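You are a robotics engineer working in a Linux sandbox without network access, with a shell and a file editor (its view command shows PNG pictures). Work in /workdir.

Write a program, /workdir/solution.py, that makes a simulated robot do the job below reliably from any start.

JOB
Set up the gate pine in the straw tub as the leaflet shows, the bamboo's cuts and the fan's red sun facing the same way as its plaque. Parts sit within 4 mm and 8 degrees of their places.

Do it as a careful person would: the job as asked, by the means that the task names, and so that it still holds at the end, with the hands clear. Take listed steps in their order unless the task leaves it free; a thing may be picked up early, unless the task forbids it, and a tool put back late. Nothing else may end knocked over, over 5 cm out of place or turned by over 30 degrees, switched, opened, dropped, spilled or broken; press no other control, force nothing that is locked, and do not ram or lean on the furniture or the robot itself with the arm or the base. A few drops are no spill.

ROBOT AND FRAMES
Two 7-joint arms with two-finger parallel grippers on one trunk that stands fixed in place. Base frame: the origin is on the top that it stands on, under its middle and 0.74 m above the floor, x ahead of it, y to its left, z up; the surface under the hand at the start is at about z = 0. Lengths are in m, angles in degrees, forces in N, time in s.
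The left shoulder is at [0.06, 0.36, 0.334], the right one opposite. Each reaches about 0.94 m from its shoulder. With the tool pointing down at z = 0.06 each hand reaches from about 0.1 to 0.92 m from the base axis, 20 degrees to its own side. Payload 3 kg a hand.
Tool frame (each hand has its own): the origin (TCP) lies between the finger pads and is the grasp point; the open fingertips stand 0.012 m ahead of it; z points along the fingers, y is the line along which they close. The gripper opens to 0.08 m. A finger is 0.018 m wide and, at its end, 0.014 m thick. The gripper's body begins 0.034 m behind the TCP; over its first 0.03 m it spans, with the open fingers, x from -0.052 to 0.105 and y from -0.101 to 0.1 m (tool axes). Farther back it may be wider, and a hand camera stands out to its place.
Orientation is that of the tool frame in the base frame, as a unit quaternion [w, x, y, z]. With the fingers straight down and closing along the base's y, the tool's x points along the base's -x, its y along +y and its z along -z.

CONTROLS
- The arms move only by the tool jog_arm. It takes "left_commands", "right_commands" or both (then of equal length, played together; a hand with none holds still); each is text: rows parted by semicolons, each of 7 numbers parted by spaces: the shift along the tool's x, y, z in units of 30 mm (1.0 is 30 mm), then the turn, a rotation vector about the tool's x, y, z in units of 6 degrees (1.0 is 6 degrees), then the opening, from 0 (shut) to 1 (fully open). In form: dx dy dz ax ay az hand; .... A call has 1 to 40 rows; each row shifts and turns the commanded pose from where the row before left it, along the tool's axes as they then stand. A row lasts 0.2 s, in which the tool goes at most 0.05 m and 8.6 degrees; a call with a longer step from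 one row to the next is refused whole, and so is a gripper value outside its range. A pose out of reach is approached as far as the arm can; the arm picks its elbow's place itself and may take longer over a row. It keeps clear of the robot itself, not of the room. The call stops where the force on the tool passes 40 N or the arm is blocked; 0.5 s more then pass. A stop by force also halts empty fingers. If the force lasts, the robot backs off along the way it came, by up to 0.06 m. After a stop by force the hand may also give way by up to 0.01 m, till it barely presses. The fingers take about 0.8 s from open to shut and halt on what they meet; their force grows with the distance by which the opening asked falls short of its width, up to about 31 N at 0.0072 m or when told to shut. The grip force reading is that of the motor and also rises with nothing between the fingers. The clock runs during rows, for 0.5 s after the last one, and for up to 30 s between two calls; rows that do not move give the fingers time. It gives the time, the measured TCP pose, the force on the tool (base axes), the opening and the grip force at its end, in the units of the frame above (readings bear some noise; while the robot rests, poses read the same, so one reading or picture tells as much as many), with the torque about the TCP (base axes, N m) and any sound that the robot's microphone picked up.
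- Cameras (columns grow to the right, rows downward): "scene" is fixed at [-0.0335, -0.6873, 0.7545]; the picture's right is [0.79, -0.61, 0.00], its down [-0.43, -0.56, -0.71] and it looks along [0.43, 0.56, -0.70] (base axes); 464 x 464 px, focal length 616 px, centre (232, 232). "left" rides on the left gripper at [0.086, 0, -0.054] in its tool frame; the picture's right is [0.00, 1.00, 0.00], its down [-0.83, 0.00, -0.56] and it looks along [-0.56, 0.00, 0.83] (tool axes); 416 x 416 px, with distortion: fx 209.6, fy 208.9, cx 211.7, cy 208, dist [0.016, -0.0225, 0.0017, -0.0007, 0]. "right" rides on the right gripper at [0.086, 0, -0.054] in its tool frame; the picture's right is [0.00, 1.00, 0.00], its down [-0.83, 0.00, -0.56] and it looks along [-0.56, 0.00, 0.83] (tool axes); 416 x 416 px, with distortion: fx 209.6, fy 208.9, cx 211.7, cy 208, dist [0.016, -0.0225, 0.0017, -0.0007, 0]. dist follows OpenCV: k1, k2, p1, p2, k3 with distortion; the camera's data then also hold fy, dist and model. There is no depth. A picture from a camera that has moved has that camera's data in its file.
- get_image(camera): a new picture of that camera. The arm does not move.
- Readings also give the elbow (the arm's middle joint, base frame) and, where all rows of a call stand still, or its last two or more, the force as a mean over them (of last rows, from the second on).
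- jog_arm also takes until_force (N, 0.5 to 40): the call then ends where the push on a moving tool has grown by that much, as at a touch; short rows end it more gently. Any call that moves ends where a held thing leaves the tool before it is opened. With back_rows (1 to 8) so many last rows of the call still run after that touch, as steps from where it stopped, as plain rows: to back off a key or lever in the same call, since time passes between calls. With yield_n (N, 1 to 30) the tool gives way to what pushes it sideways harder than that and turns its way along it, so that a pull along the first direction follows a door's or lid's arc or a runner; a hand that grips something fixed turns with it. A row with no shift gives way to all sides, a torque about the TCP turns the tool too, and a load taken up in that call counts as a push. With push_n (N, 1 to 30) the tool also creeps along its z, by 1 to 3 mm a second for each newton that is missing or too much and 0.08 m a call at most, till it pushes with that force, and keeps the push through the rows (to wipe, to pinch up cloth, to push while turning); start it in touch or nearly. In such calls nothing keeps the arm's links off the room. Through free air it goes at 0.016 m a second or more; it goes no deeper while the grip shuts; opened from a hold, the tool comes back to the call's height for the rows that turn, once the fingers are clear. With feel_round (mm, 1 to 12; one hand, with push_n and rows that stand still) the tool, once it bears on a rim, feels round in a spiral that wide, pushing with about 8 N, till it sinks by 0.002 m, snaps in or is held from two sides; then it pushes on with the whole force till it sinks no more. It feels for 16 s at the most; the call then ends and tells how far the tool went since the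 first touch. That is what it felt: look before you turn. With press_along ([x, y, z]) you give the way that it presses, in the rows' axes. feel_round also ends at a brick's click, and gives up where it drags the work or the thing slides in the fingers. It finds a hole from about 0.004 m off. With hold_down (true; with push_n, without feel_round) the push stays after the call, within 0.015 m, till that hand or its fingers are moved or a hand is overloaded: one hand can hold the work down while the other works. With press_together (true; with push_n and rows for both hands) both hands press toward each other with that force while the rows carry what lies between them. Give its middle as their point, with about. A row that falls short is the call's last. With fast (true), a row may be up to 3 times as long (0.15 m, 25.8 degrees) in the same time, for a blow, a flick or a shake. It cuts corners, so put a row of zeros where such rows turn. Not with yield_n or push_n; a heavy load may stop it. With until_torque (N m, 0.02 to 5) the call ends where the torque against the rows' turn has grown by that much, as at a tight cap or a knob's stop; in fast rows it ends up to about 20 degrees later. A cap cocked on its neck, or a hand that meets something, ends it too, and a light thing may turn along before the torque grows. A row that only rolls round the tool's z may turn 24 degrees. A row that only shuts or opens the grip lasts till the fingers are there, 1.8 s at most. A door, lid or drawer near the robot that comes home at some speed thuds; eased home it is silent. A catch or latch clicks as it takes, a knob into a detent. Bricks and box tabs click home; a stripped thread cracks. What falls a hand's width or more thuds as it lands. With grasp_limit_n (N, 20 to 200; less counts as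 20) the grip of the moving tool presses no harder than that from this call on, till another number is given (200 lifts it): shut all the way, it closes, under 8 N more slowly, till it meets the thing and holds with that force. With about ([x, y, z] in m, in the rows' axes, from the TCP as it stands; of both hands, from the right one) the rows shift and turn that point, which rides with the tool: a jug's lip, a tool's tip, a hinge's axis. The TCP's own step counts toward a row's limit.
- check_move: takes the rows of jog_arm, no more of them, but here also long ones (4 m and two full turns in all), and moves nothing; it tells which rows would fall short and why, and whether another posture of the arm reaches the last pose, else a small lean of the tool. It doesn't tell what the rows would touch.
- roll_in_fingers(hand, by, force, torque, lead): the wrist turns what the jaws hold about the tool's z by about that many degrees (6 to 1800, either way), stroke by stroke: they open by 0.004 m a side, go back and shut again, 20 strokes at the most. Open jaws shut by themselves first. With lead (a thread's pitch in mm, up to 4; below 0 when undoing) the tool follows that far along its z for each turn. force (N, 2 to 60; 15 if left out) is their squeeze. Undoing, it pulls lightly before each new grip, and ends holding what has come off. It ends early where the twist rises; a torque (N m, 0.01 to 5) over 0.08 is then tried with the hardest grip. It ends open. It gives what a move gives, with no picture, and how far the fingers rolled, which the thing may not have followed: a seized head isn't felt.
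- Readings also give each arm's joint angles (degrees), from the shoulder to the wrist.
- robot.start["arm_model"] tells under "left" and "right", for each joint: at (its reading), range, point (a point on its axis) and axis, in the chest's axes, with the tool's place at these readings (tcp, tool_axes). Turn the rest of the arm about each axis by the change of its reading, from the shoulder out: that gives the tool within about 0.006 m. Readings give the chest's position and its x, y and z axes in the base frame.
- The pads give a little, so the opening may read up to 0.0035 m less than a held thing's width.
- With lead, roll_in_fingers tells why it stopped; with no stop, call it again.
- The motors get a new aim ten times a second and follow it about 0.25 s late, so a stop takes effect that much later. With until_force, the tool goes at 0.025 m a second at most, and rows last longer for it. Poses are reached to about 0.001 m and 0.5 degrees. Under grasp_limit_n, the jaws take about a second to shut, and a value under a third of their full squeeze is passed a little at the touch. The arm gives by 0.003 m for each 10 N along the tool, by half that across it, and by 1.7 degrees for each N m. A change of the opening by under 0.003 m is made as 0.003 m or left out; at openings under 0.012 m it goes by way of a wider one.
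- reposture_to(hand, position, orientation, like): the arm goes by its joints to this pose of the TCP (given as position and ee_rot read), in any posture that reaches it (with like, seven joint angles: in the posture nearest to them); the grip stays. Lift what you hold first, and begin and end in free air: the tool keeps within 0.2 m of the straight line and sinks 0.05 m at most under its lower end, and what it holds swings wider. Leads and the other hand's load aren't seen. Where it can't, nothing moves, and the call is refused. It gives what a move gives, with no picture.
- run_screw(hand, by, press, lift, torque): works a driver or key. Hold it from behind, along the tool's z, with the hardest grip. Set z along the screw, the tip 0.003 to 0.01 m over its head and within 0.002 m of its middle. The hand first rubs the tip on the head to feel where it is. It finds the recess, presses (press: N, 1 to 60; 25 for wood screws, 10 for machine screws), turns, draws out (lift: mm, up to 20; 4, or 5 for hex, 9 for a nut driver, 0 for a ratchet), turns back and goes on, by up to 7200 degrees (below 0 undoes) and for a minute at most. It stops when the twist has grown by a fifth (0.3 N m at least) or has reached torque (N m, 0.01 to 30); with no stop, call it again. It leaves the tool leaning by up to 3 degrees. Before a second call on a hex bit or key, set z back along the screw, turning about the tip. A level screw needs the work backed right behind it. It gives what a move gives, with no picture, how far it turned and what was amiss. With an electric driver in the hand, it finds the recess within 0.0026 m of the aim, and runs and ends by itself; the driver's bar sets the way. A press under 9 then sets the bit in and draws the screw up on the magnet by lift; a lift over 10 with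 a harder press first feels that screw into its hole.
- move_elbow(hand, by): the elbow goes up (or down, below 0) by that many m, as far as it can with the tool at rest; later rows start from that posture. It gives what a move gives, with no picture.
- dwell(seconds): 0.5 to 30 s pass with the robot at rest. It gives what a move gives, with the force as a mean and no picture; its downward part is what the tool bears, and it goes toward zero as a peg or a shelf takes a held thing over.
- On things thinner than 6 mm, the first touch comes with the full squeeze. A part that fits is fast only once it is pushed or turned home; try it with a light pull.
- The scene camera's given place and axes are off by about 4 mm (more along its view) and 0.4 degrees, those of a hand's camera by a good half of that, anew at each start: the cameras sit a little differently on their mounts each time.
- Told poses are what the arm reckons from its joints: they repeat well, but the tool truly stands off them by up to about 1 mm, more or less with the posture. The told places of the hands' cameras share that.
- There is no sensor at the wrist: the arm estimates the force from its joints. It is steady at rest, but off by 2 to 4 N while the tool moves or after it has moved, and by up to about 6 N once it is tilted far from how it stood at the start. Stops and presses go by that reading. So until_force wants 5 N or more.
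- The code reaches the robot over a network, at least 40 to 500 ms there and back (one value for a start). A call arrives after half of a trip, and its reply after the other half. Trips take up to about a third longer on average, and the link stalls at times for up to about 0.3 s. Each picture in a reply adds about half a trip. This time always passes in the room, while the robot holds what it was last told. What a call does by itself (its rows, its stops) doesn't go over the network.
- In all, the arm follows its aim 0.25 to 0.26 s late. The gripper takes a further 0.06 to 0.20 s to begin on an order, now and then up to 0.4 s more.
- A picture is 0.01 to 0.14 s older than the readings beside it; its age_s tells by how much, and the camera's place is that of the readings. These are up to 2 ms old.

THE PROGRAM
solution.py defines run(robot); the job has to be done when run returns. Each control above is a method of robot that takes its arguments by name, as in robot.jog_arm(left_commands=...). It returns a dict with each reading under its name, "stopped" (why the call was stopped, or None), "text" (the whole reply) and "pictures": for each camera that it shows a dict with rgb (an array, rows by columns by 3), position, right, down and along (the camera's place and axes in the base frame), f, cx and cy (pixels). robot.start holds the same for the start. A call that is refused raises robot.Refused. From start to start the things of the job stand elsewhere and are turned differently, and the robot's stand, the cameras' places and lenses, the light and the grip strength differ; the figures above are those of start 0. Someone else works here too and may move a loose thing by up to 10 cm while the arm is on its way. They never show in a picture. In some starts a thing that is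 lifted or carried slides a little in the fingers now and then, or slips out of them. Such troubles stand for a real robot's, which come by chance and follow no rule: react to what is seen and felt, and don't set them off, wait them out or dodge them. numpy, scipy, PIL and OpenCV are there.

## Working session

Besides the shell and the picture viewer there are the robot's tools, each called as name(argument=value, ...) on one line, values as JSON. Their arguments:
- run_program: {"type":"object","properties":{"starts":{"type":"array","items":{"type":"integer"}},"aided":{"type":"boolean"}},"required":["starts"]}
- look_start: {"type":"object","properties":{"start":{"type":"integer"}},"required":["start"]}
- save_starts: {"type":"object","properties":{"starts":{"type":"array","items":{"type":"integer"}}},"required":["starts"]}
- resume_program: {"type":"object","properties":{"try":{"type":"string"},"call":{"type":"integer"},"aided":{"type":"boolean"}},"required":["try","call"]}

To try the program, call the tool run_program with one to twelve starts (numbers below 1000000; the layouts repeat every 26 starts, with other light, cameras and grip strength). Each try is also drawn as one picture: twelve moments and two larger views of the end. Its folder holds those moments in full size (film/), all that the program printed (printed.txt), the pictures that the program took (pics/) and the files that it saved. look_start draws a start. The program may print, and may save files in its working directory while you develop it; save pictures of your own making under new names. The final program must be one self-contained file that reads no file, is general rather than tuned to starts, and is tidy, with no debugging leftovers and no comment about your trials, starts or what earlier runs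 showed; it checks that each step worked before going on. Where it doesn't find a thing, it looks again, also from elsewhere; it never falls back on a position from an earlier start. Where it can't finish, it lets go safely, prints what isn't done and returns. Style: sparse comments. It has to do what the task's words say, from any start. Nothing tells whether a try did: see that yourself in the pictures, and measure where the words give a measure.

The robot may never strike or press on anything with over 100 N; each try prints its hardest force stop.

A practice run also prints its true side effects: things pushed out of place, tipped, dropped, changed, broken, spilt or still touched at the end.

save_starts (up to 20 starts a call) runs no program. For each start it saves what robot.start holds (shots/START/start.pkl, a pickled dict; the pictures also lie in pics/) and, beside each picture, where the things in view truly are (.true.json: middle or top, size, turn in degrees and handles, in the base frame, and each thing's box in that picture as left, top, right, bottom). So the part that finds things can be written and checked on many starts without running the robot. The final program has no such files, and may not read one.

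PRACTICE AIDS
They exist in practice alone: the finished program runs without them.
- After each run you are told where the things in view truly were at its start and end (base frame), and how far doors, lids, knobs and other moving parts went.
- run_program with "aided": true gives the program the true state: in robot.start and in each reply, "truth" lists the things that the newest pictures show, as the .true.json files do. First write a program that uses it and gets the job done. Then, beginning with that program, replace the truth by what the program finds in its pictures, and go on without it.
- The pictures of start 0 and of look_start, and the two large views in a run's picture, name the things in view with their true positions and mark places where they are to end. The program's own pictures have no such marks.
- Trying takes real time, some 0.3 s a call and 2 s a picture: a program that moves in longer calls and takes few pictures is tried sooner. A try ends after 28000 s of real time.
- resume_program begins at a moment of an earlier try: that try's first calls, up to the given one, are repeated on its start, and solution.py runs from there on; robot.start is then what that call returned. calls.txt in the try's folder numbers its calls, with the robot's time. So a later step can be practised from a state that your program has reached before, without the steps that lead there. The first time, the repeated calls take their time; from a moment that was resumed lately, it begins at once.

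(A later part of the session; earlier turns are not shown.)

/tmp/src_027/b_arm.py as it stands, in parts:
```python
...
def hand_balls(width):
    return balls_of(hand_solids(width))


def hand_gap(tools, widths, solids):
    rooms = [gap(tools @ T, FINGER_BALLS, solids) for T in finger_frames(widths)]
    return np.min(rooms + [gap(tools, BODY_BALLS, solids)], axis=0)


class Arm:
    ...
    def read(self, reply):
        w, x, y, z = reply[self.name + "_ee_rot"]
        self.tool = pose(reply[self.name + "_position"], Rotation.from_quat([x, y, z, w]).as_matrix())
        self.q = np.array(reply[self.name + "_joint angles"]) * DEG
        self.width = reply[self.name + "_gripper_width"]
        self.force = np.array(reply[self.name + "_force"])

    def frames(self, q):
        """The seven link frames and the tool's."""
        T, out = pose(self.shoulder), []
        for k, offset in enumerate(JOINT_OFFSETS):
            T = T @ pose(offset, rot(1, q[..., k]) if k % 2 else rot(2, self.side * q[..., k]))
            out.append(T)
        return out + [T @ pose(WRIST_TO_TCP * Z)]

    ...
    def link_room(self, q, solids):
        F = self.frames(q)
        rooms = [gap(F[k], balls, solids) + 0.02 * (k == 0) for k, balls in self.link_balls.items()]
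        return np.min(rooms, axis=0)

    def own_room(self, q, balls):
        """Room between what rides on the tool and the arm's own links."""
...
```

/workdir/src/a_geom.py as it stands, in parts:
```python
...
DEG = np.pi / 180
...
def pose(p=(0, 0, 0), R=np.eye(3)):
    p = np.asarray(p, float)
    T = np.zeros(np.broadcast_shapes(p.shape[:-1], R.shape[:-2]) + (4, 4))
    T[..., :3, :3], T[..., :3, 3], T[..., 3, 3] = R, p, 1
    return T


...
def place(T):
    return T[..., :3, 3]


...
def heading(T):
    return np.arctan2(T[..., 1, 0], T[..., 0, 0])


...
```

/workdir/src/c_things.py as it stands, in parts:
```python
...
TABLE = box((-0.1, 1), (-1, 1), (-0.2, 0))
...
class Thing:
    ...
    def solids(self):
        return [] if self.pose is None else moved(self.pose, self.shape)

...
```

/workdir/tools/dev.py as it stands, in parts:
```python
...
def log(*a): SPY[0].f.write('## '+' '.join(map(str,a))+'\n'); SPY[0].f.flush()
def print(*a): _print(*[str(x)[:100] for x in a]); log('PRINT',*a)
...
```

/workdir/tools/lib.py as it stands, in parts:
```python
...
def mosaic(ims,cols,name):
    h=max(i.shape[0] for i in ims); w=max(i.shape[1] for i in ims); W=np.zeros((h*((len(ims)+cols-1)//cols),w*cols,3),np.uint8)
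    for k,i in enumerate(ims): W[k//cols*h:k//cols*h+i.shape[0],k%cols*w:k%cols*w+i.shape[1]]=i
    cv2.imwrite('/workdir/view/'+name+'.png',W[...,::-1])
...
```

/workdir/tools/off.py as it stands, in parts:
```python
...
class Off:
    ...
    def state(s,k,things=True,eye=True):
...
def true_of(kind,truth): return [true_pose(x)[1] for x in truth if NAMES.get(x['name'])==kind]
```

```bash
cd /workdir; sed -n 415,475p runs/030_start215/spy.txt | cut -c1-260
```

```text
## plan_pick pine right pine left price 5.0 at [-0.0, -3.0, 48.0] lean 105 w10 cpu 10
## plan_pick pine right pine right price 28.8 at [-2.0, 0.0, 120.0] lean 67 w54 cpu 18
## plan_pick pine right pine right price 28.2 at [-2.0, 0.0, 120.0] lean 67 w54 cpu 18
## plan_pick pine left pine left price 4.6 at [2.0, -3.0, 61.0] lean 90 w10 cpu 6
## ===== pine right pine t=720
326 jog_arm {'left_commands': '0.1907 -0.1334 -0.2412 -0.0142 0.0080 -0.0102 1.0000'} t=750.8 p=[0.2684, 0.0021, 0.1289] q=[45, 32, 37, 124, -57, 100, 25] w=0.0799 F=[0.2, -1.6, 1.3]  
327 reposture_to {'hand': 'left', 'like': [44, 31, 35, 124, -55, 97, 23]} t=751.8 p=[0.2861, 0.004, 0.1316] q=[42, 31, 36, 124, -56, 98, 23] w=0.0799 F=[-1.5, -1.7, 1.7]  
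328 reposture_to {'hand': 'left', 'like': [25, -1, 40, 125, -44, 86, 2]} t=753.6 p=[0.3712, 0.0126, 0.3281] q=[28, -1, 37, 125, -44, 86, 2] w=0.0799 F=[-0.3, -1.6, 1.5]  
329 reposture_to {'hand': 'left', 'like': [0, -55, 0, 125, 0, 100, 0]} t=756.0 p=[0.3035, 0.3604, 0.6029] q=[0, -55, 0, 125, 0, 100, 0] w=0.0799 F=[0.0, -1.9, 1.1]  
330 reposture_to {'hand': 'left', 'like': [16, 23, 9, 127, 26, 41, 1]} t=759.2 p=[0.5137, 0.1061, 0.0893] q=[15, 23, 9, 127, 26, 41, 1] w=0.0799 F=[3.2, -1.2, -1.6]  
331 get_image {'camera': 'left'} shot 82
332 reposture_to {'hand': 'left', 'like': [0, -55, 0, 125, 0, 100, 0]} t=763.1 p=[0.3036, 0.3602, 0.6035] q=[0, -55, 0, 125, 0, 100, 0] w=0.0799 F=[2.3, -0.3, -0.3]  
333 reposture_to {'hand': 'left', 'like': [7, 16, 16, 129, 25, 49, -129]} t=767.2 p=[0.4954, 0.1185, 0.1374] q=[7, 16, 16, 129, 25, 50, -129] w=0.0799 F=[3.0, -0.8, 0.3]  
334 jog_arm {'left_commands': '0.2445 0.2345 0.0512 -0.0233 -0.0027 -0.0031 1.0000'} t=768.1 p=[0.504, 0.118, 0.132] q=[7, 18, 16, 128, 25, 50, -129] w=0.0799 F=[2.4, -2.2, 0.6]  
335 get_image {'camera': 'left'} shot 83
## fit pine [82, 83] ok q [0.59, 0.48] sd [0.82, 0.65, 0.5] 0.0 e[1.9, 0.6, 3.9] t3.8 y0.0 tub e[-2.1, 2.4, -0.5] t0.0 y-3.7
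## plan_pick pine right pine right price 29.0 at [-2.0, 1.0, 119.0] lean 79 w54 cpu 17
## plan_pick pine right pine right price 28.6 at [-2.0, 1.0, 119.0] lean 79 w54 cpu 19
## SHOVE ('pine', 'right', np.float64(1.2), array([ 0.491, -0.014,  0.029]), array([-0.006,  0.034,  0.   ]))
336 jog_arm {'left_commands': '-0.2565 -0.2196 -0.0163 -0.0024 -0.0119 -0.0003 1.0000'} t=799.2 p=[0.4952, 0.1175, 0.1355] q=[7, 16, 16, 129, 25, 49, -129] w=0.0799 F=[3.3, -1.8, -0.7]  
337 reposture_to {'hand': 'left', 'like': [0, -55, 0, 125, 0, 100, 0]} t=803.1 p=[0.3036, 0.3602, 0.6031] q=[0, -55, 0, 125, 0, 100, 0] w=0.0799 F=[1.0, -1.9, 0.8]  
338 jog_arm {'right_commands': '2 rows'} t=805.0 p=[0.3035, -0.3603, 0.6026] q=[0, -55, 0, 125, 0, 100, 0] w=0.0 F=[-1.4, -1.5, 0.2]  
339 reposture_to {'hand': 'right', 'like': [5, -15, 10, 127, 25, 69, 13]} t=807.1 p=[0.5051, -0.1744, 0.3975] q=[6, -15, 8, 127, 24, 69, 13] w=0.0 F=[-1.1, -1.7, 0.5]  
340 reposture_to {'hand': 'right', 'like': [10, 25, 19, 128, 50, 38, 26]} t=809.1 p=[0.4895, -0.0487, 0.0897] q=[10, 25, 19, 128, 50, 38, 26] w=0.0 F=[-0.6, 0.5, -0.5]  
341 jog_arm {'right_commands': '2 rows'} t=810.1 p=[0.5076, -0.0485, 0.0815] q=[10, 28, 18, 125, 48, 39, 26] w=0.0 F=[-1.6, -0.9, -0.8]  
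342 get_image {'camera': 'right'} shot 84
343 jog_arm {'right_commands': '15 rows', 'until_force': 10} t=814.2 p=[0.4904, -0.0152, 0.0287] q=[12, 36, 20, 122, 52, 32, 23] w=0.0 F=[-0.7, 0.5, 2.7]  
344 jog_arm {'right_commands': '15 rows', 'until_force': 12} t=817.2 p=[0.4861, 0.013, 0.0308] q=[15, 37, 21, 120, 52, 30, 26] w=0.0 F=[-1.1, -1.5, 0.9]  stopped in row 12 (right hand): the force on the tool passed its limit at 40 N (the readings are from afte
345 jog_arm {'right_commands': '16 rows'} t=821.1 p=[0.504, -0.0275, 0.0836] q=[12, 28, 19, 124, 48, 38, 28] w=0.0 F=[-1.3, -0.2, -1.7]  
346 jog_arm {'right_commands': '2 rows'} t=822.2 p=[0.4867, -0.0287, 0.0917] q=[12, 25, 20, 127, 50, 37, 28] w=0.0 F=[-1.7, -1.9, -0.5]  
347 reposture_to {'hand': 'right', 'like': [6, -15, 10, 126, 25, 69, 14]} t=824.3 p=[0.5057, -0.1646, 0.4005] q=[3, -15, 12, 126, 25, 69, 13] w=0.0 F=[-0.7, -0.6, -0.2]  
348 reposture_to {'hand': 'right', 'like': [0, -55, 0, 125, 0, 100, 0]} t=826.3 p=[0.3033, -0.3601, 0.6027] q=[0, -55, 0, 125, 0, 100, 0] w=0.0 F=[0.7, 0.2, -1.4]  
349 jog_arm {'right_commands': '2 rows'} t=828.0 p=[0.3035, -0.3601, 0.6026] q=[0, -55, 0, 125, 0, 100, 0] w=0.0799 F=[0.2, -0.8, -2.2]  
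350 reposture_to {'hand': 'left', 'like': [21, 21, 2, 129, 29, 43, -3]} t=831.1 p=[0.508, 0.1271, 0.0937] q=[19, 21, 4, 129, 28, 42, -2] w=0.0799 F=[1.6, -0.8, -0.8]  
351 get_image {'camera': 'left'} shot 85
352 reposture_to {'hand': 'left', 'like': [0, -55, 0, 125, 0, 100, 0]} t=834.9 p=[0.3035, 0.3598, 0.6033] q=[1, -55, 0, 125, 0, 100, 0] w=0.0799 F=[0.1, -0.5, -0.3]  
353 reposture_to {'hand': 'left', 'like': [1, 23, 25, 122, 10, 59, -115]} t=838.4 p=[0.4846, 0.1, 0.1262] q=[1, 23, 25, 122, 9, 59, -115] w=0.0799 F=[2.6, -0.5, 0.1]  
354 jog_arm {'left_commands': '2 rows'} t=839.5 p=[0.4858, 0.1001, 0.1063] q=[2, 26, 25, 121, 8, 57, -115] w=0.0799 F=[1.2, -1.8, 1.0]  
355 get_image {'camera': 'left'} shot 86
## fit pine [85, 86] ok q [0.51, 0.45] sd [0.89, 0.7, 0.51] 0.0 e[1.2, 1.5, 4.6] t3.6 y0.0 !!! tub 
## plan_pick pine right pine right price 29.2 at [-2.0, 1.0, 119.0] lean 79 w54 cpu 17
## plan_pick pine right pine left price 28.8 at [-2.0, 1.0, 120.0] lean 67 w54 cpu 16
## SHOVE ('pine', 'left', np.float64(2.0), array([0.462, 0.014, 0.03 ]), array([0.018, 0.03 , 0.   ]))
356 jog_arm {'left_commands': '2 rows'} t=871.5 p=[0.4857, 0.1002, 0.1063] q=[2, 26, 25, 122, 8, 57, -115] w=0.0 F=[1.4, -1.7, 0.9]  
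357 jog_arm {'left_commands': '2 rows'} t=872.6 p=[0.4855, 0.1003, 0.126] q=[1, 23, 26, 122, 9, 59, -115] w=0.0 F=[3.0, -1.7, -1.6]  
358 reposture_to {'hand': 'left', 'like': [1, -55, 0, 125, 0, 100, 0]} t=876.2 p=[0.3032, 0.3598, 0.6026] q=[0, -55, 0, 125, 0, 100, 0] w=0.0 F=[1.4, -0.2, 1.2]  
359 reposture_to {'hand': 'left', 'like': [20, -11, 0, 116, 1, 81, 31]} t=878.4 p=[0.5081, 0.1919, 0.4253] q=[19, -11, 1, 116, 2, 81, 31] w=0.0 F=[-0.2, -1.7, 0.7]  
360 reposture_to {'hand': 'left', 'like': [39, 33, 0, 107, 3, 62, 62]} t=880.5 p=[0.4823, 0.0006, 0.0901] q=[39, 33, 1, 107, 3, 62, 62] w=0.0 F=[2.2, -0.9, 0.4]  
361 get_image {'camera': 'left'} shot 87
362 jog_arm {'left_commands': '15 rows', 'until_force': 10} t=884.6 p=[0.463, 0.0141, 0.0311] q=[39, 36, 1, 112, 3, 54, 62] w=0.0 F=[1.1, -0.9, 1.0]  
363 jog_arm {'left_commands': '13 rows', 'until_force': 12} t=887.9 p=[0.4815, 0.0485, 0.0303] q=[37, 36, 0, 113, 2, 53, 59] w=0.0 F=[2.4, -1.9, 0.4]  
364 jog_arm {'left_commands': '14 rows'} t=891.4 p=[0.4998, 0.031, 0.0909] q=[37, 32, -1, 108, 2, 62, 60] w=0.0 F=[1.0, -0.8, -1.1]  
365 jog_arm {'left_commands': '0.2963 0.1463 -0.0323 -0.0000 -0.0122 0.0163 0.0000'} t=892.3 p=[0.491, 0.0311, 0.0949] q=[37, 31, 0, 110, 1, 62, 60] w=0.0 F=[2.3, -1.2, -0.2]  
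366 reposture_to {'hand': 'left', 'like': [19, -12, 0, 118, 1, 81, 30]} t=894.4 p=[0.5061, 0.2085, 0.4234] q=[19, -12, -1, 118, 0, 81, 30] w=0.0 F=[1.0, -1.8, -0.8]  
367 reposture_to {'hand': 'left', 'like': [0, -55, 0, 125, 0, 100, 0]} t=896.5 p=[0.3033, 0.36, 0.6033] q=[0, -55, 0, 125, 0, 100, 0] w=0.0 F=[2.3, -2.3, -0.2]  
368 jog_arm {'left_commands': '2 rows'} t=898.4 p=[0.304, 0.3598, 0.6031] q=[0, -55, 0, 125, 0, 100, 0] w=0.0797 F=[0.5, -0.9, 0.1]  
369 reposture_to {'hand': 'left', 'like': [11, 21, 8, 129, 25, 43, -3]} t=901.6 p=[0.5181, 0.1539, 0.0936] q=[11, 21, 8, 129, 25, 43, -3] w=0.0797 F=[2.4, -0.7, 0.8]  
370 get_image {'camera': 'left'} shot 88
## NEWS pine e[1.7, 2.9, 4.5] t3.8 y0.0 !!!
371 reposture_to {'hand': 'left', 'like': [0, -55, 0, 125, 0, 100, 0]} t=905.3 p=[0.3042, 0.3601, 0.6026] q=[0, -55, 0, 125, 0, 100, 0] w=0.0797 F=[0.7, -2.3, -1.0]  
372 reposture_to {'hand': 'left', 'like': [33, 15, -25, 137, 60, 60, -170]} t=910.1 p=[0.487, 0.1923, 0.1264] q=[34, 15, -25, 136, 60, 60, -170] w=0.0797 F=[1.9, -2.3, -0.6]  
```

```bash
cd /workdir; cat > /tmp/a.py <<'E'
exec(open('/workdir/tools/off.py').read())
np.set_printoptions(precision=3,suppress=True)
o=Off('030_start225')
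for k in (18,19,20,24):
    j=o.state(k); print('shot',k)
    for t in j.things:
        tr=true_of(t.kind,o.log[k]['truth']) if t.kind!='corner' else []
        print('  ',t.kind,t.lost,None if t.pose is None else place(t.pose),None if t.pose is None else round(heading(t.pose)/DEG),[ (place(T),round(heading(T)/DEG)) for T in tr])
mosaic([o.log[k]['pic']['rgb'] for k in (17,18,19,20,23,24)],3,'a')
E
python3 /tmp/a.py; sed -n 1,30p runs/030_start225/spy.txt | cut -c1-200; grep "^##" runs/030_start225/spy.txt | head -40 | cut -c1-200
```

```text
shot 18
   tub False [ 0.381 -0.02   0.   ] 5 [(array([ 0.381, -0.02 ,  0.001]), 5)]
   leaflet False [ 0.604 -0.012  0.   ] -91 [(array([ 0.604, -0.011,  0.001]), -91)]
   corner False [ 0.748  0.687 -0.   ] 0 []
   sprig stand False [ 0.278 -0.257 -0.   ] -89 [(array([ 0.279, -0.256,  0.   ]), -88)]
   pole stand False [ 0.317  0.198 -0.   ] 102 [(array([0.316, 0.198, 0.   ]), -79)]
   pot False [0.613 0.531 0.   ] 35 [(array([0.61, 0.53, 0.  ]), -90)]
   twine False [ 0.604 -0.505 -0.   ] 125 [(array([ 0.61, -0.51,  0.  ]), -90)]
   tall pole False [0.315 0.201 0.01 ] -44 [(array([0.316, 0.198, 0.008]), -44)]
   medium pole False [0.327 0.144 0.009] -125 [(array([0.327, 0.144, 0.008]), -119)]
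   short pole False [0.306 0.252 0.01 ] -57 [(array([0.305, 0.252, 0.007]), -59)]
   ring False [0.161 0.162 0.007] 0 [(array([0.163, 0.162, 0.007]), 116)]
   pine False [ 0.077 -0.049  0.021] -66 [(array([ 0.076, -0.05 ,  0.019]), 114), (array([ 0.189, -0.031,  0.019]), -30)]
   pine False [ 0.186 -0.034  0.018] -31 [(array([ 0.076, -0.05 ,  0.019]), 114), (array([ 0.189, -0.031,  0.019]), -30)]
   berry False [ 0.299 -0.085  0.017] 119 [(array([ 0.299, -0.084,  0.018]), -61)]
   cabbage False [ 0.377 -0.246  0.008] -108 [(array([ 0.377, -0.247,  0.004]), 72)]
   fan False [ 0.321 -0.326  0.007] -113 [(array([ 0.321, -0.325,  0.007]), -113)]
shot 19
   tub False [ 0.381 -0.02   0.   ] 5 [(array([ 0.381, -0.02 ,  0.001]), 5)]
   leaflet False [ 0.604 -0.012  0.   ] -91 [(array([ 0.604, -0.011,  0.001]), -91)]
   corner False [ 0.748  0.687 -0.   ] 0 []
   sprig stand False [ 0.278 -0.257 -0.   ] -89 [(array([ 0.279, -0.256,  0.   ]), -88)]
   pole stand False [ 0.317  0.198 -0.   ] 102 [(array([0.316, 0.198, 0.   ]), -79)]
   pot False [0.613 0.531 0.   ] 35 [(array([0.61, 0.53, 0.  ]), -90)]
   twine False [ 0.604 -0.505 -0.   ] 125 [(array([ 0.61, -0.51,  0.  ]), -90)]
   tall pole False [0.314 0.2   0.069] -44 [(array([0.317, 0.201, 0.035]), -37)]
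   medium pole False [0.327 0.144 0.009] -125 [(array([0.327, 0.144, 0.008]), -119)]
   short pole False [0.306 0.252 0.01 ] -57 [(array([0.305, 0.252, 0.007]), -59)]
   ring False [0.161 0.162 0.007] 0 [(array([0.163, 0.162, 0.007]), 116)]
   pine False [ 0.077 -0.049  0.021] -66 [(array([ 0.076, -0.05 ,  0.019]), 114), (array([ 0.189, -0.031,  0.019]), -30)]
   pine False [ 0.186 -0.034  0.018] -31 [(array([ 0.076, -0.05 ,  0.019]), 114), (array([ 0.189, -0.031,  0.019]), -30)]
   berry False [ 0.299 -0.085  0.017] 119 [(array([ 0.299, -0.084,  0.018]), -61)]
   cabbage False [ 0.377 -0.246  0.008] -108 [(array([ 0.377, -0.247,  0.004]), 72)]
   fan False [ 0.321 -0.326  0.007] -113 [(array([ 0.321, -0.325,  0.007]), -113)]
shot 20
   tub False [ 0.381 -0.02   0.   ] 5 [(array([ 0.381, -0.02 ,  0.001]), 5)]
   leaflet False [ 0.604 -0.012  0.   ] -91 [(array([ 0.604, -0.011,  0.001]), -91)]
   corner False [ 0.748  0.687 -0.   ] 0 []
   sprig stand False [ 0.278 -0.257 -0.   ] -89 [(array([ 0.279, -0.256,  0.   ]), -88)]
   pole stand False [ 0.317  0.198 -0.   ] 102 [(array([0.316, 0.198, 0.   ]), -79)]
   pot False [0.613 0.531 0.   ] 35 [(array([0.61, 0.53, 0.  ]), -90)]
   twine False [ 0.604 -0.505 -0.   ] 125 [(array([ 0.61, -0.51,  0.  ]), -90)]
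   tall pole False [0.482 0.36  0.547] -90 [(array([0.501, 0.365, 0.509]), -86)]
   medium pole False [0.327 0.144 0.009] -125 [(array([0.327, 0.144, 0.008]), -119)]
   short pole False [0.306 0.252 0.01 ] -57 [(array([0.305, 0.252, 0.007]), -59)]
   ring False [0.161 0.162 0.007] 0 [(array([0.163, 0.162, 0.007]), 116)]
   pine False [ 0.077 -0.049  0.021] -66 [(array([ 0.076, -0.05 ,  0.019]), 114), (array([ 0.189, -0.031,  0.019]), -30)]
   pine False [ 0.186 -0.034  0.018] -31 [(array([ 0.076, -0.05 ,  0.019]), 114), (array([ 0.189, -0.031,  0.019]), -30)]
   berry False [ 0.299 -0.085  0.017] 119 [(array([ 0.299, -0.084,  0.018]), -61)]
   cabbage False [ 0.377 -0.246  0.008] -108 [(array([ 0.377, -0.247,  0.004]), 72)]
   fan False [ 0.321 -0.326  0.007] -113 [(array([ 0.321, -0.325,  0.007]), -113)]
shot 24
   tub False [ 0.381 -0.02   0.   ] 5 [(array([ 0.381, -0.02 ,  0.001]), 5)]
   leaflet False [ 0.604 -0.012  0.   ] -91 [(array([ 0.604, -0.011,  0.001]), -91)]
   corner False [ 0.748  0.687 -0.   ] 0 []
   sprig stand False [ 0.278 -0.257 -0.   ] -89 [(array([ 0.279, -0.256,  0.   ]), -88)]
   pole stand False [ 0.317  0.198 -0.   ] 102 [(array([0.316, 0.198, 0.   ]), -79)]
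   pot False [0.613 0.531 0.   ] 35 [(array([0.61, 0.53, 0.  ]), -90)]
   twine False [ 0.604 -0.505 -0.   ] 125 [(array([ 0.61, -0.51,  0.  ]), -90)]
   tall pole False [0.482 0.359 0.547] -90 [(array([0.501, 0.366, 0.509]), -86)]
   medium pole False [0.327 0.144 0.009] -125 [(array([0.327, 0.144, 0.008]), -119)]
   short pole False [0.306 0.252 0.01 ] -57 [(array([0.305, 0.252, 0.007]), -59)]
   ring False [0.161 0.162 0.007] 0 [(array([0.163, 0.162, 0.007]), 116)]
   pine False [ 0.077 -0.049  0.021] -66 [(array([ 0.076, -0.05 ,  0.019]), 114), (array([ 0.189, -0.031,  0.019]), -30)]
   pine False [ 0.186 -0.034  0.018] -31 [(array([ 0.076, -0.05 ,  0.019]), 114), (array([ 0.189, -0.031,  0.019]), -30)]
   berry False [ 0.299 -0.085  0.017] 119 [(array([ 0.299, -0.084,  0.018]), -61)]
   cabbage False [ 0.377 -0.246  0.008] -108 [(array([ 0.377, -0.247,  0.004]), 72)]
   fan False [ 0.321 -0.326  0.007] -113 [(array([ 0.321, -0.325,  0.007]), -113)]
1 jog_arm {'left_commands': '2 rows'} t=1.2 p=[0.4896, 0.2352, 0.4] q=[8, -20, 7, 130, 3, 70, 14] w=0.08 F=[-1.9, -0.7, -1.8]  
2 jog_arm {'right_commands': '2 rows'} t=2.5 p=[0.5855, -0.3029, 0.4004] q=[5, -6, 1, 115, 0, 70, 6] w=0.08 F=[1.1, 1.1, -1.6]  
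## overview
3 reposture_to {'hand': 'left', 'like': [0, -55, 0, 125, 0, 100, 0]} t=5.4 p=[0.3035, 0.3602, 0.6029] q=[0, -55, 0, 125, 0, 100, 0] w=0.08 F=[0.8, -1.9, -2.4]  
4 reposture_to {'hand': 'right', 'like': [0, -55, 0, 125, 0, 100, 0]} t=8.4 p=[0.3036, -0.3596, 0.603] q=[0, -55, 0, 125, 0, 100, 0] w=0.08 F=[2.0, -0.3, 1.2]  
5 reposture_to {'hand': 'left', 'like': [-2, -20, 11, 130, 16, 105, 21]} t=11.2 p=[0.3638, 0.2501, 0.3849] q=[0, -20, 9, 130, 16, 104, 22] w=0.08 F=[1.0, -1.7, 0.1]  
6 get_image {'camera': 'left'} shot 0
7 reposture_to {'hand': 'left', 'like': [1, -71, 17, 165, 0, 62, -139]} t=17.2 p=[0.338, 0.3022, 0.4118] q=[2, -71, 17, 165, 0, 62, -139] w=0.08 F=[0.2, -0.6, -2.0]  
8 get_image {'camera': 'left'} shot 1
9 reposture_to {'hand': 'left', 'like': [0, -57, 18, 160, 77, 18, -54]} t=21.7 p=[0.4461, 0.2601, 0.5067] q=[2, -56, 17, 160, 76, 17, -53] w=0.08 F=[-0.2, -3.8, -2.8]  
10 reposture_to {'hand': 'left', 'like': [-1, -42, 19, 155, 155, -26, 31]} t=24.8 p=[0.3774, 0.3553, 0.3538] q=[0, -42, 19, 156, 152, -26, 34] w=0.08 F=[-0.1, -2.3, -1.6]  
11 get_image {'camera': 'left'} shot 2
12 reposture_to {'hand': 'left', 'like': [1, -39, 30, 146, 80, 16, -48]} t=29.2 p=[0.4891, 0.134, 0.5011] q=[1, -39, 30, 146, 80, 16, -48] w=0.08 F=[0.0, -3.6, -3.5]  
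13 reposture_to {'hand': 'left', 'like': [1, -36, 41, 136, 8, 58, -129]} t=32.2 p=[0.3926, 0.0524, 0.418] q=[0, -36, 42, 136, 8, 58, -130] w=0.08 F=[-0.5, -1.4, -1.8]  
14 get_image {'camera': 'left'} shot 3
15 reposture_to {'hand': 'left', 'like': [0, -55, 0, 125, 0, 100, 0]} t=37.7 p=[0.3032, 0.3601, 0.6035] q=[0, -55, 0, 125, 0, 100, 0] w=0.08 F=[1.6, -1.8, -1.8]  
16 reposture_to {'hand': 'right', 'like': [-2, -20, 11, 130, 16, 105, 21]} t=40.4 p=[0.3639, -0.2506, 0.3848] q=[0, -20, 9, 130, 16, 104, 21] w=0.08 F=[2.3, -1.1, -0.4]  
17 get_image {'camera': 'right'} shot 4
18 reposture_to {'hand': 'right', 'like': [1, -71, 17, 165, 0, 62, -139]} t=46.8 p=[0.3378, -0.3018, 0.4122] q=[2, -71, 17, 165, 0, 62, -139] w=0.08 F=[1.0, -0.1, 1.6]  
19 get_image {'camera': 'right'} shot 5
20 reposture_to {'hand': 'right', 'like': [0, -57, 18, 160, 77, 18, -54]} t=51.1 p=[0.4457, -0.2608, 0.5073] q=[2, -56, 17, 160, 76, 17, -53] w=0.08 F=[2.3, -0.5, 3.6]  
21 reposture_to {'hand': 'right', 'like': [-1, -42, 19, 155, 155, -26, 31]} t=54.4 p=[0.3778, -0.3554, 0.354] q=[0, -42, 19, 156, 154, -26, 32] w=0.08 F=[1.2, 0.4, 2.3]  
22 get_image {'camera': 'right'} shot 6
23 reposture_to {'hand': 'right', 'like': [0, -39, 30, 146, 81, 16, -48]} t=58.8 p=[0.4912, -0.136, 0.503] q=[1, -38, 30, 146, 80, 15, -48] w=0.08 F=[2.8, -3.8, 5.3]  
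24 reposture_to {'hand': 'right', 'like': [1, -36, 41, 137, 8, 58, -129]} t=61.8 p=[0.3923, -0.0525, 0.4183] q=[0, -36, 42, 137, 8, 58, -130] w=0.08 F=[1.4, 0.1, -0.2]  
25 get_image {'camera': 'right'} shot 7
26 reposture_to {'hand': 'right', 'like': [0, -55, 0, 125, 0, 100, 0]} t=67.3 p=[0.3037, -0.3599, 0.6029] q=[0, -55, 0, 125, 0, 100, 0] w=0.08 F=[0.8, -0.4, 0.3]  
## find tub q0.82 e[-0.8, -1.0, -0.5] t0.0 y0.5
## find leaflet q0.79 e[0.8, -0.7, -0.5] t0.0 y0.5
## find corner q0.79 [ 0.748  0.691 -0.   ]
## overview
## find tub q0.82 e[-0.8, -1.0, -0.5] t0.0 y0.5
## find leaflet q0.79 e[0.8, -0.7, -0.5] t0.0 y0.5
## find corner q0.79 [ 0.748  0.691 -0.   ]
## find sprig stand q0.73 e[-0.4, -1.5, -0.0] t0.0 y-0.4
## find pole stand q0.56 e[-0.9, -0.9, -0.0] t0.0 y0.4
## find pot q0.64 e[1.1, 5.5, 0.0] t0.0 y0.0 !!!
## find twine q0.62 e[-2.4, 2.5, -0.0] t0.0 y0.0
## find tall pole q0.43 e[0.2, 1.5, 0.0] t0.7 y1.7
## find medium pole q0.56 e[-0.5, 1.5, 0.3] t1.2 y1.7
## find short pole q0.52 e[-1.1, 0.5, 0.3] t1.3 y1.8
## find ring q0.89 e[-1.6, 0.2, -0.5] t0.0 y0.0
## find pine q0.83 e[0.9, -0.5, 0.8] t0.8 y0.0
## find pine q0.78 e[-3.2, -2.3, -0.3] t-0.7 y0.0
## find berry q0.90 e[-0.9, -0.3, -0.2] t-0.4 y0.0
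## find cabbage q0.79 e[0.6, -0.4, 1.2] t2.6 y0.0
## find fan q0.44 e[-0.6, -1.1, 0.9] t0.4 y0.2
## calibrated e[0.1, -0.3, -0.5] t0.0 y0.5 [[2.6, -1.9, 0.9], [-1.2, 1.0, -1.3]]
## poles ['e[0.0, -0.2, 1.7] t0.9 y-1.4', 'e[0.6, 0.1, 1.2] t0.5 y-6.2 !!!', 'e[0.8, 0.2, 2.2] t0.0 y1.5']
## ===== tall pole tall pole t=173
## fit tall pole [16, 17] ok q [0.6, 0.47] sd [0.75, 0.91, 0.42] 0.5 e[0.1, 1.8, 2.9] t0.7 y0.3 tub 
## plan_pick tall pole tall pole left price 1.3 at [0.0, 4.0, 186.0] lean 64 w28 cpu 2
## plan_place left price 0.9 at [-1.0, 4.0, 187.0] lean 64 w28 
## insert
## PRINT the left arm was stopped on its way: stopped (left hand): the force on the tool passed its limit at 40 N (the readings are from after the stop); the commanded pose is now the measured one
## PRINT resurvey
## overview
## plan_place left price 6.8 at [-1.0, 4.0, 187.0] lean 64 w28 
## plan_handover ('right price 0.0 at [2.0, -3.0, 119.0] lean 77 w28', np.float64(3.5)) cpu 2
## hand_over
## fit tall pole [26, 27, 25] ok q [0.75, 0.72, 0.49] sd [0.44, 0.57, 0.36] 0.8 e[-0.1, -0.5, 0.9] t0.5 y0.7 tub e[-1.1, -0.0, -0.5] t0.0 y0.5
## gauge 49.8
## plan_place left price 3.1 at [-1.0, 3.0, 219.0] lean 53 w27 
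## insert
## fit tall pole [30, 31, 29] ok q [0.76, 0.79, 0.51] sd [0.45, 0.55, 0.29] 0.7 e[0.4, -1.0, 1.7] t-0.2 y0.1 tub e[0.2, -1.3, -0.5] t0.0 y0.2
## gauge 30.4
## plan_place left price 4.1 at [-1.0, 6.0, 219.0] lean 62 w27 again
## NOJOG
## plan_place left price 4.1 at [-1.0, 6.0, 219.0] lean 62 w27 
## insert
```

View /workdir/runs/030_start225/film.png

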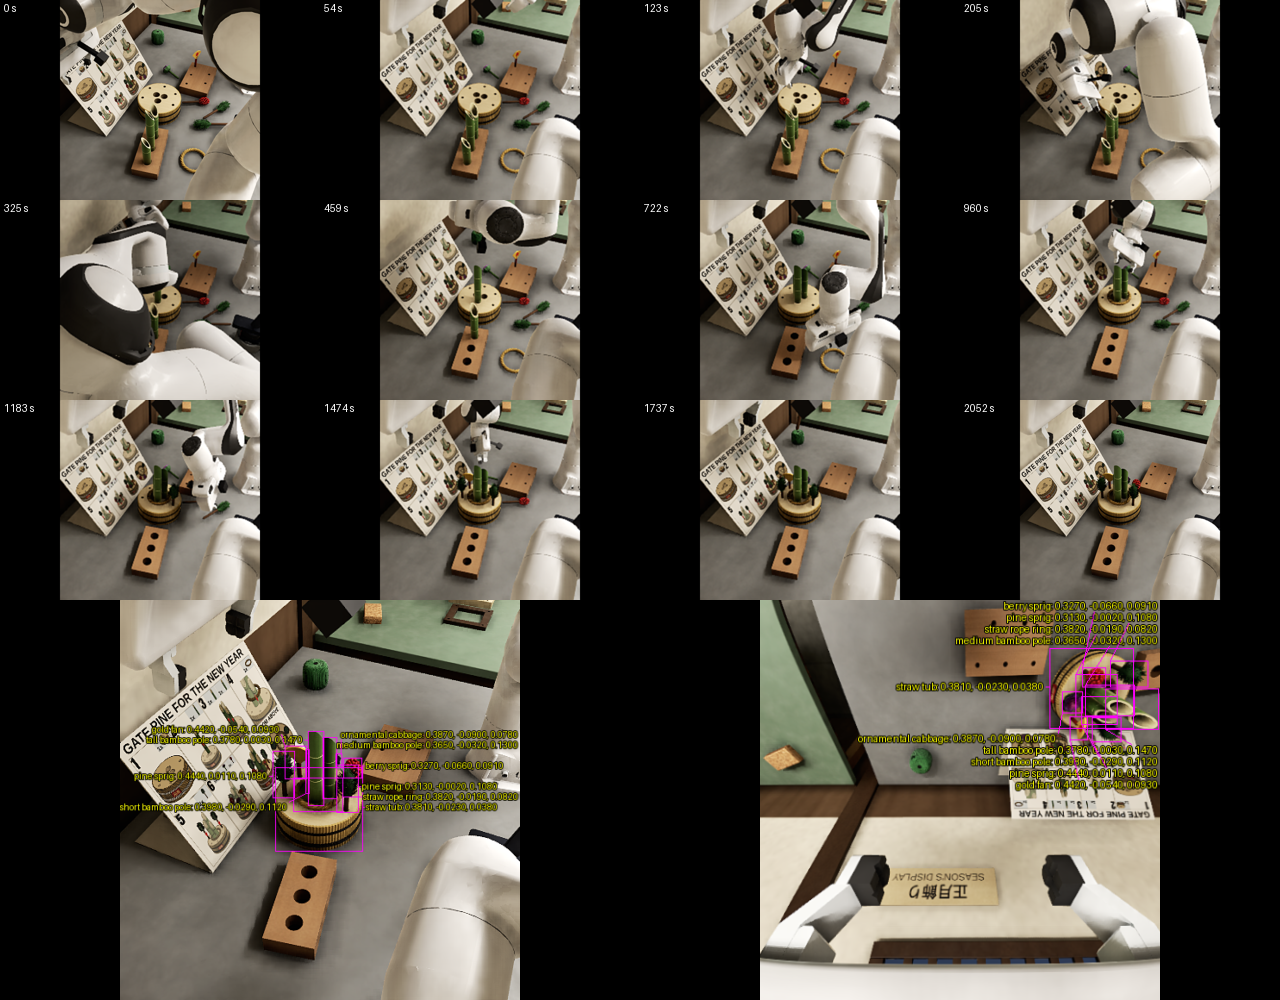

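```bash
cd /workdir; grep -n "^344 " runs/030_start215/spy.txt; cat > /tmp/a.py <<'E'
exec(open('/workdir/tools/off.py').read())
np.set_printoptions(precision=3,suppress=True)
o=Off('030_start215')
for k in (84,85,87,88):
    j=o.state(k); print('shot',k)
    for t in j.things:
        if t.kind not in('tub','pine','leaflet'): continue
        tr=true_of(t.kind,o.log[k]['truth']) if t.kind!='corner' else []
        print('  ',t.kind,t.lost,None if t.pose is None else (place(t.pose),t.pose[:3,2]),None if t.pose is None else round(heading(t.pose)/DEG),[ (place(T),T[:3,2],round(heading(T)/DEG)) for T in tr])
j=o.state(84)
a=j.right
for q in ([12, 36, 20, 122, 52, 32, 23],[15, 37, 21, 120, 52, 30, 26]):
    q=np.array(q)*DEG; T=a.frames(q)[7]; print(T)
    for t in j.things:
        print(t.kind, hand_gap(T[None],np.zeros(1),t.solids()), a.link_room(q[None],t.solids()))
    print('table',hand_gap(T[None],np.zeros(1),[TABLE]),a.link_room(q[None],[TABLE]),'own',a.own_room(q[None],hand_balls(0)))
mosaic([cv2.resize(o.log[k]['pic']['rgb'],None,fx=1.3,fy=1.3) for k in (82,83,84,85,86,87)],3,'a')
E
python3 /tmp/a.py; cat tools/bench5.py
```

```text
442:344 jog_arm {'right_commands': '15 rows', 'until_force': 12} t=817.2 p=[0.4861, 0.013, 0.0308] q=[15, 37, 21, 120, 52, 30, 26] w=0.0 F=[-1.1, -1.5, 0.9]  stopped in row 12 (right hand): the force on the tool passed its limit at 40 N (the readings are from after th
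shot 84
   tub False (array([0.348, 0.092, 0.   ]), array([-0., -0.,  1.])) -94 [(array([0.35 , 0.09 , 0.001]), array([0., 0., 1.]), -90)]
   leaflet False (array([0.66 , 0.098, 0.   ]), array([-0.,  0.,  1.])) -92 [(array([0.658, 0.097, 0.001]), array([0., 0., 1.]), -91)]
   pine False (array([0.445, 0.159, 0.028]), array([ 0.289, -0.955, -0.067])) 38 [(array([0.442, 0.158, 0.019]), array([ 0.292, -0.956,  0.   ]), 17), (array([ 0.165, -0.123,  0.019]), array([-0.707, -0.707,  0.   ]), -45)]
   pine False (array([ 0.166, -0.124,  0.02 ]), array([-0.71 , -0.704, -0.004])) 135 [(array([0.442, 0.158, 0.019]), array([ 0.292, -0.956,  0.   ]), 17), (array([ 0.165, -0.123,  0.019]), array([-0.707, -0.707,  0.   ]), -45)]
shot 85
   tub False (array([0.348, 0.092, 0.   ]), array([-0., -0.,  1.])) -94 [(array([0.35 , 0.09 , 0.001]), array([0., 0., 1.]), -90)]
   leaflet False (array([0.66 , 0.098, 0.   ]), array([-0.,  0.,  1.])) -92 [(array([0.658, 0.097, 0.001]), array([0., 0., 1.]), -91)]
   pine False (array([0.441, 0.179, 0.028]), array([ 0.289, -0.955, -0.067])) 38 [(array([0.423, 0.171, 0.018]), array([ 0.407, -0.914,  0.   ]), 24), (array([ 0.165, -0.123,  0.019]), array([-0.707, -0.707,  0.   ]), -45)]
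   pine False (array([ 0.166, -0.124,  0.02 ]), array([-0.71 , -0.704, -0.004])) 135 [(array([0.423, 0.171, 0.018]), array([ 0.407, -0.914,  0.   ]), 24), (array([ 0.165, -0.123,  0.019]), array([-0.707, -0.707,  0.   ]), -45)]
shot 87
   tub False (array([0.348, 0.092, 0.   ]), array([-0., -0.,  1.])) -94 [(array([0.35 , 0.09 , 0.001]), array([0., 0., 1.]), -90)]
   leaflet False (array([0.66 , 0.098, 0.   ]), array([-0.,  0.,  1.])) -92 [(array([0.658, 0.097, 0.001]), array([0., 0., 1.]), -91)]
   pine False (array([0.427, 0.173, 0.027]), array([ 0.381, -0.923, -0.062])) 42 [(array([0.423, 0.171, 0.018]), array([ 0.407, -0.914,  0.   ]), 24), (array([ 0.165, -0.123,  0.019]), array([-0.707, -0.707,  0.   ]), -45)]
   pine False (array([ 0.166, -0.124,  0.02 ]), array([-0.71 , -0.704, -0.004])) 135 [(array([0.423, 0.171, 0.018]), array([ 0.407, -0.914,  0.   ]), 24), (array([ 0.165, -0.123,  0.019]), array([-0.707, -0.707,  0.   ]), -45)]
shot 88
   tub False (array([0.348, 0.092, 0.   ]), array([-0., -0.,  1.])) -94 [(array([0.35 , 0.09 , 0.001]), array([0., 0., 1.]), -90)]
   leaflet False (array([0.66 , 0.098, 0.   ]), array([-0.,  0.,  1.])) -92 [(array([0.658, 0.097, 0.001]), array([0., 0., 1.]), -91)]
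   pine False (array([0.444, 0.204, 0.027]), array([ 0.381, -0.923, -0.062])) 42 [(array([0.405, 0.165, 0.018]), array([ 0.719, -0.695,  0.   ]), 46), (array([ 0.165, -0.123,  0.019]), array([-0.707, -0.707,  0.   ]), -45)]
   pine False (array([ 0.166, -0.124,  0.02 ]), array([-0.71 , -0.704, -0.004])) 135 [(array([0.405, 0.165, 0.018]), array([ 0.719, -0.695,  0.   ]), 46), (array([ 0.165, -0.123,  0.019]), array([-0.707, -0.707,  0.   ]), -45)]
[[-0.674  0.697 -0.245  0.497]
 [ 0.502  0.675  0.54  -0.021]
 [ 0.542  0.241 -0.805  0.03 ]
 [ 0.     0.     0.     1.   ]]
tub [0.05] [0.05]
leaflet [0.008] [0.05]
corner [0.05] [0.05]
sprig stand [0.037] [0.05]
pole stand [0.05] [0.05]
pot [0.05] [0.05]
twine [0.05] [0.05]
tall pole [0.05] [0.05]
medium pole [0.05] [0.05]
short pole [0.05] [0.05]
ring [0.05] [0.05]
pine [0.015] [0.05]
pine [0.05] [0.05]
berry [0.05] [0.05]
cabbage [0.05] [0.05]
fan [0.05] [0.05]
table [0.012] [0.05] own [0.05]
[[-0.68   0.693 -0.237  0.492]
 [ 0.502  0.677  0.539  0.014]
 [ 0.534  0.248 -0.809  0.034]
 [ 0.     0.     0.     1.   ]]
tub [0.041] [0.05]
leaflet [0.016] [0.05]
corner [0.05] [0.05]
sprig stand [0.033] [0.05]
pole stand [0.05] [0.05]
pot [0.05] [0.05]
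twine [0.05] [0.05]
tall pole [0.05] [0.05]
medium pole [0.05] [0.05]
short pole [0.05] [0.05]
ring [0.05] [0.05]
pine [-0.009] [0.05]
pine [0.05] [0.05]
berry [0.05] [0.05]
cabbage [0.05] [0.05]
fan [0.05] [0.05]
table [0.016] [0.05] own [0.05]
exec(open('/workdir/tools/off.py').read())
import re
runs=[r.split('/')[-2] for r in sorted(glob.glob('/workdir/runs/*/data.pkl')) if r.split('/')[-2][:3]>='027' and '177' not in r][int(sys.argv[1])::2]
for r in runs:
    L=open(f'/workdir/runs/{r}/spy.txt').read().split('\n'); todo=[]
    for i,l in enumerate(L):
        if l.startswith('## slippage') and (not l.startswith('## slippage 0.0') or '!!!' in l):
            ks=[int(x.split('shot ')[1]) for x in L[max(i-8,0):i] if ' get_image ' in x][-2:]; todo.append((ks,l))
    if not todo: continue
    o=Off(r)
    for ks,l in todo[:4]:
        shots=[o.shot(k) for k in ks]; j=o.state(ks[0]); h=[a for a in j.arms if a.held][0]; p=h.held; was=p.pose; tr=o.log[ks[1]]['truth']; e0=err_vs(p,tr)
        un=anneal(p,shots,was[None],0.002,lambda poses:-(departure(p,poses,was)/0.0012)**2)[0]
        refit(p,shots,*j.chances(p)); e1=err_vs(p,tr)
        print(r[4:],ks,p.kind,'q was %.2f unm %.2f (d%.1f) free %.2f (d%.1f)'%(quality(p,shots,was),quality(p,shots,un),departure(p,un,was)*1000,quality(p,shots),departure(p,p.pose,was)*1000),'err was %.1f t%.1f y%.1f -> %.1f t%.1f y%.1f'%(length(e0[0]),e0[1],e0[2],length(e1[0]),e1[1],e1[2]),flush=True)
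```

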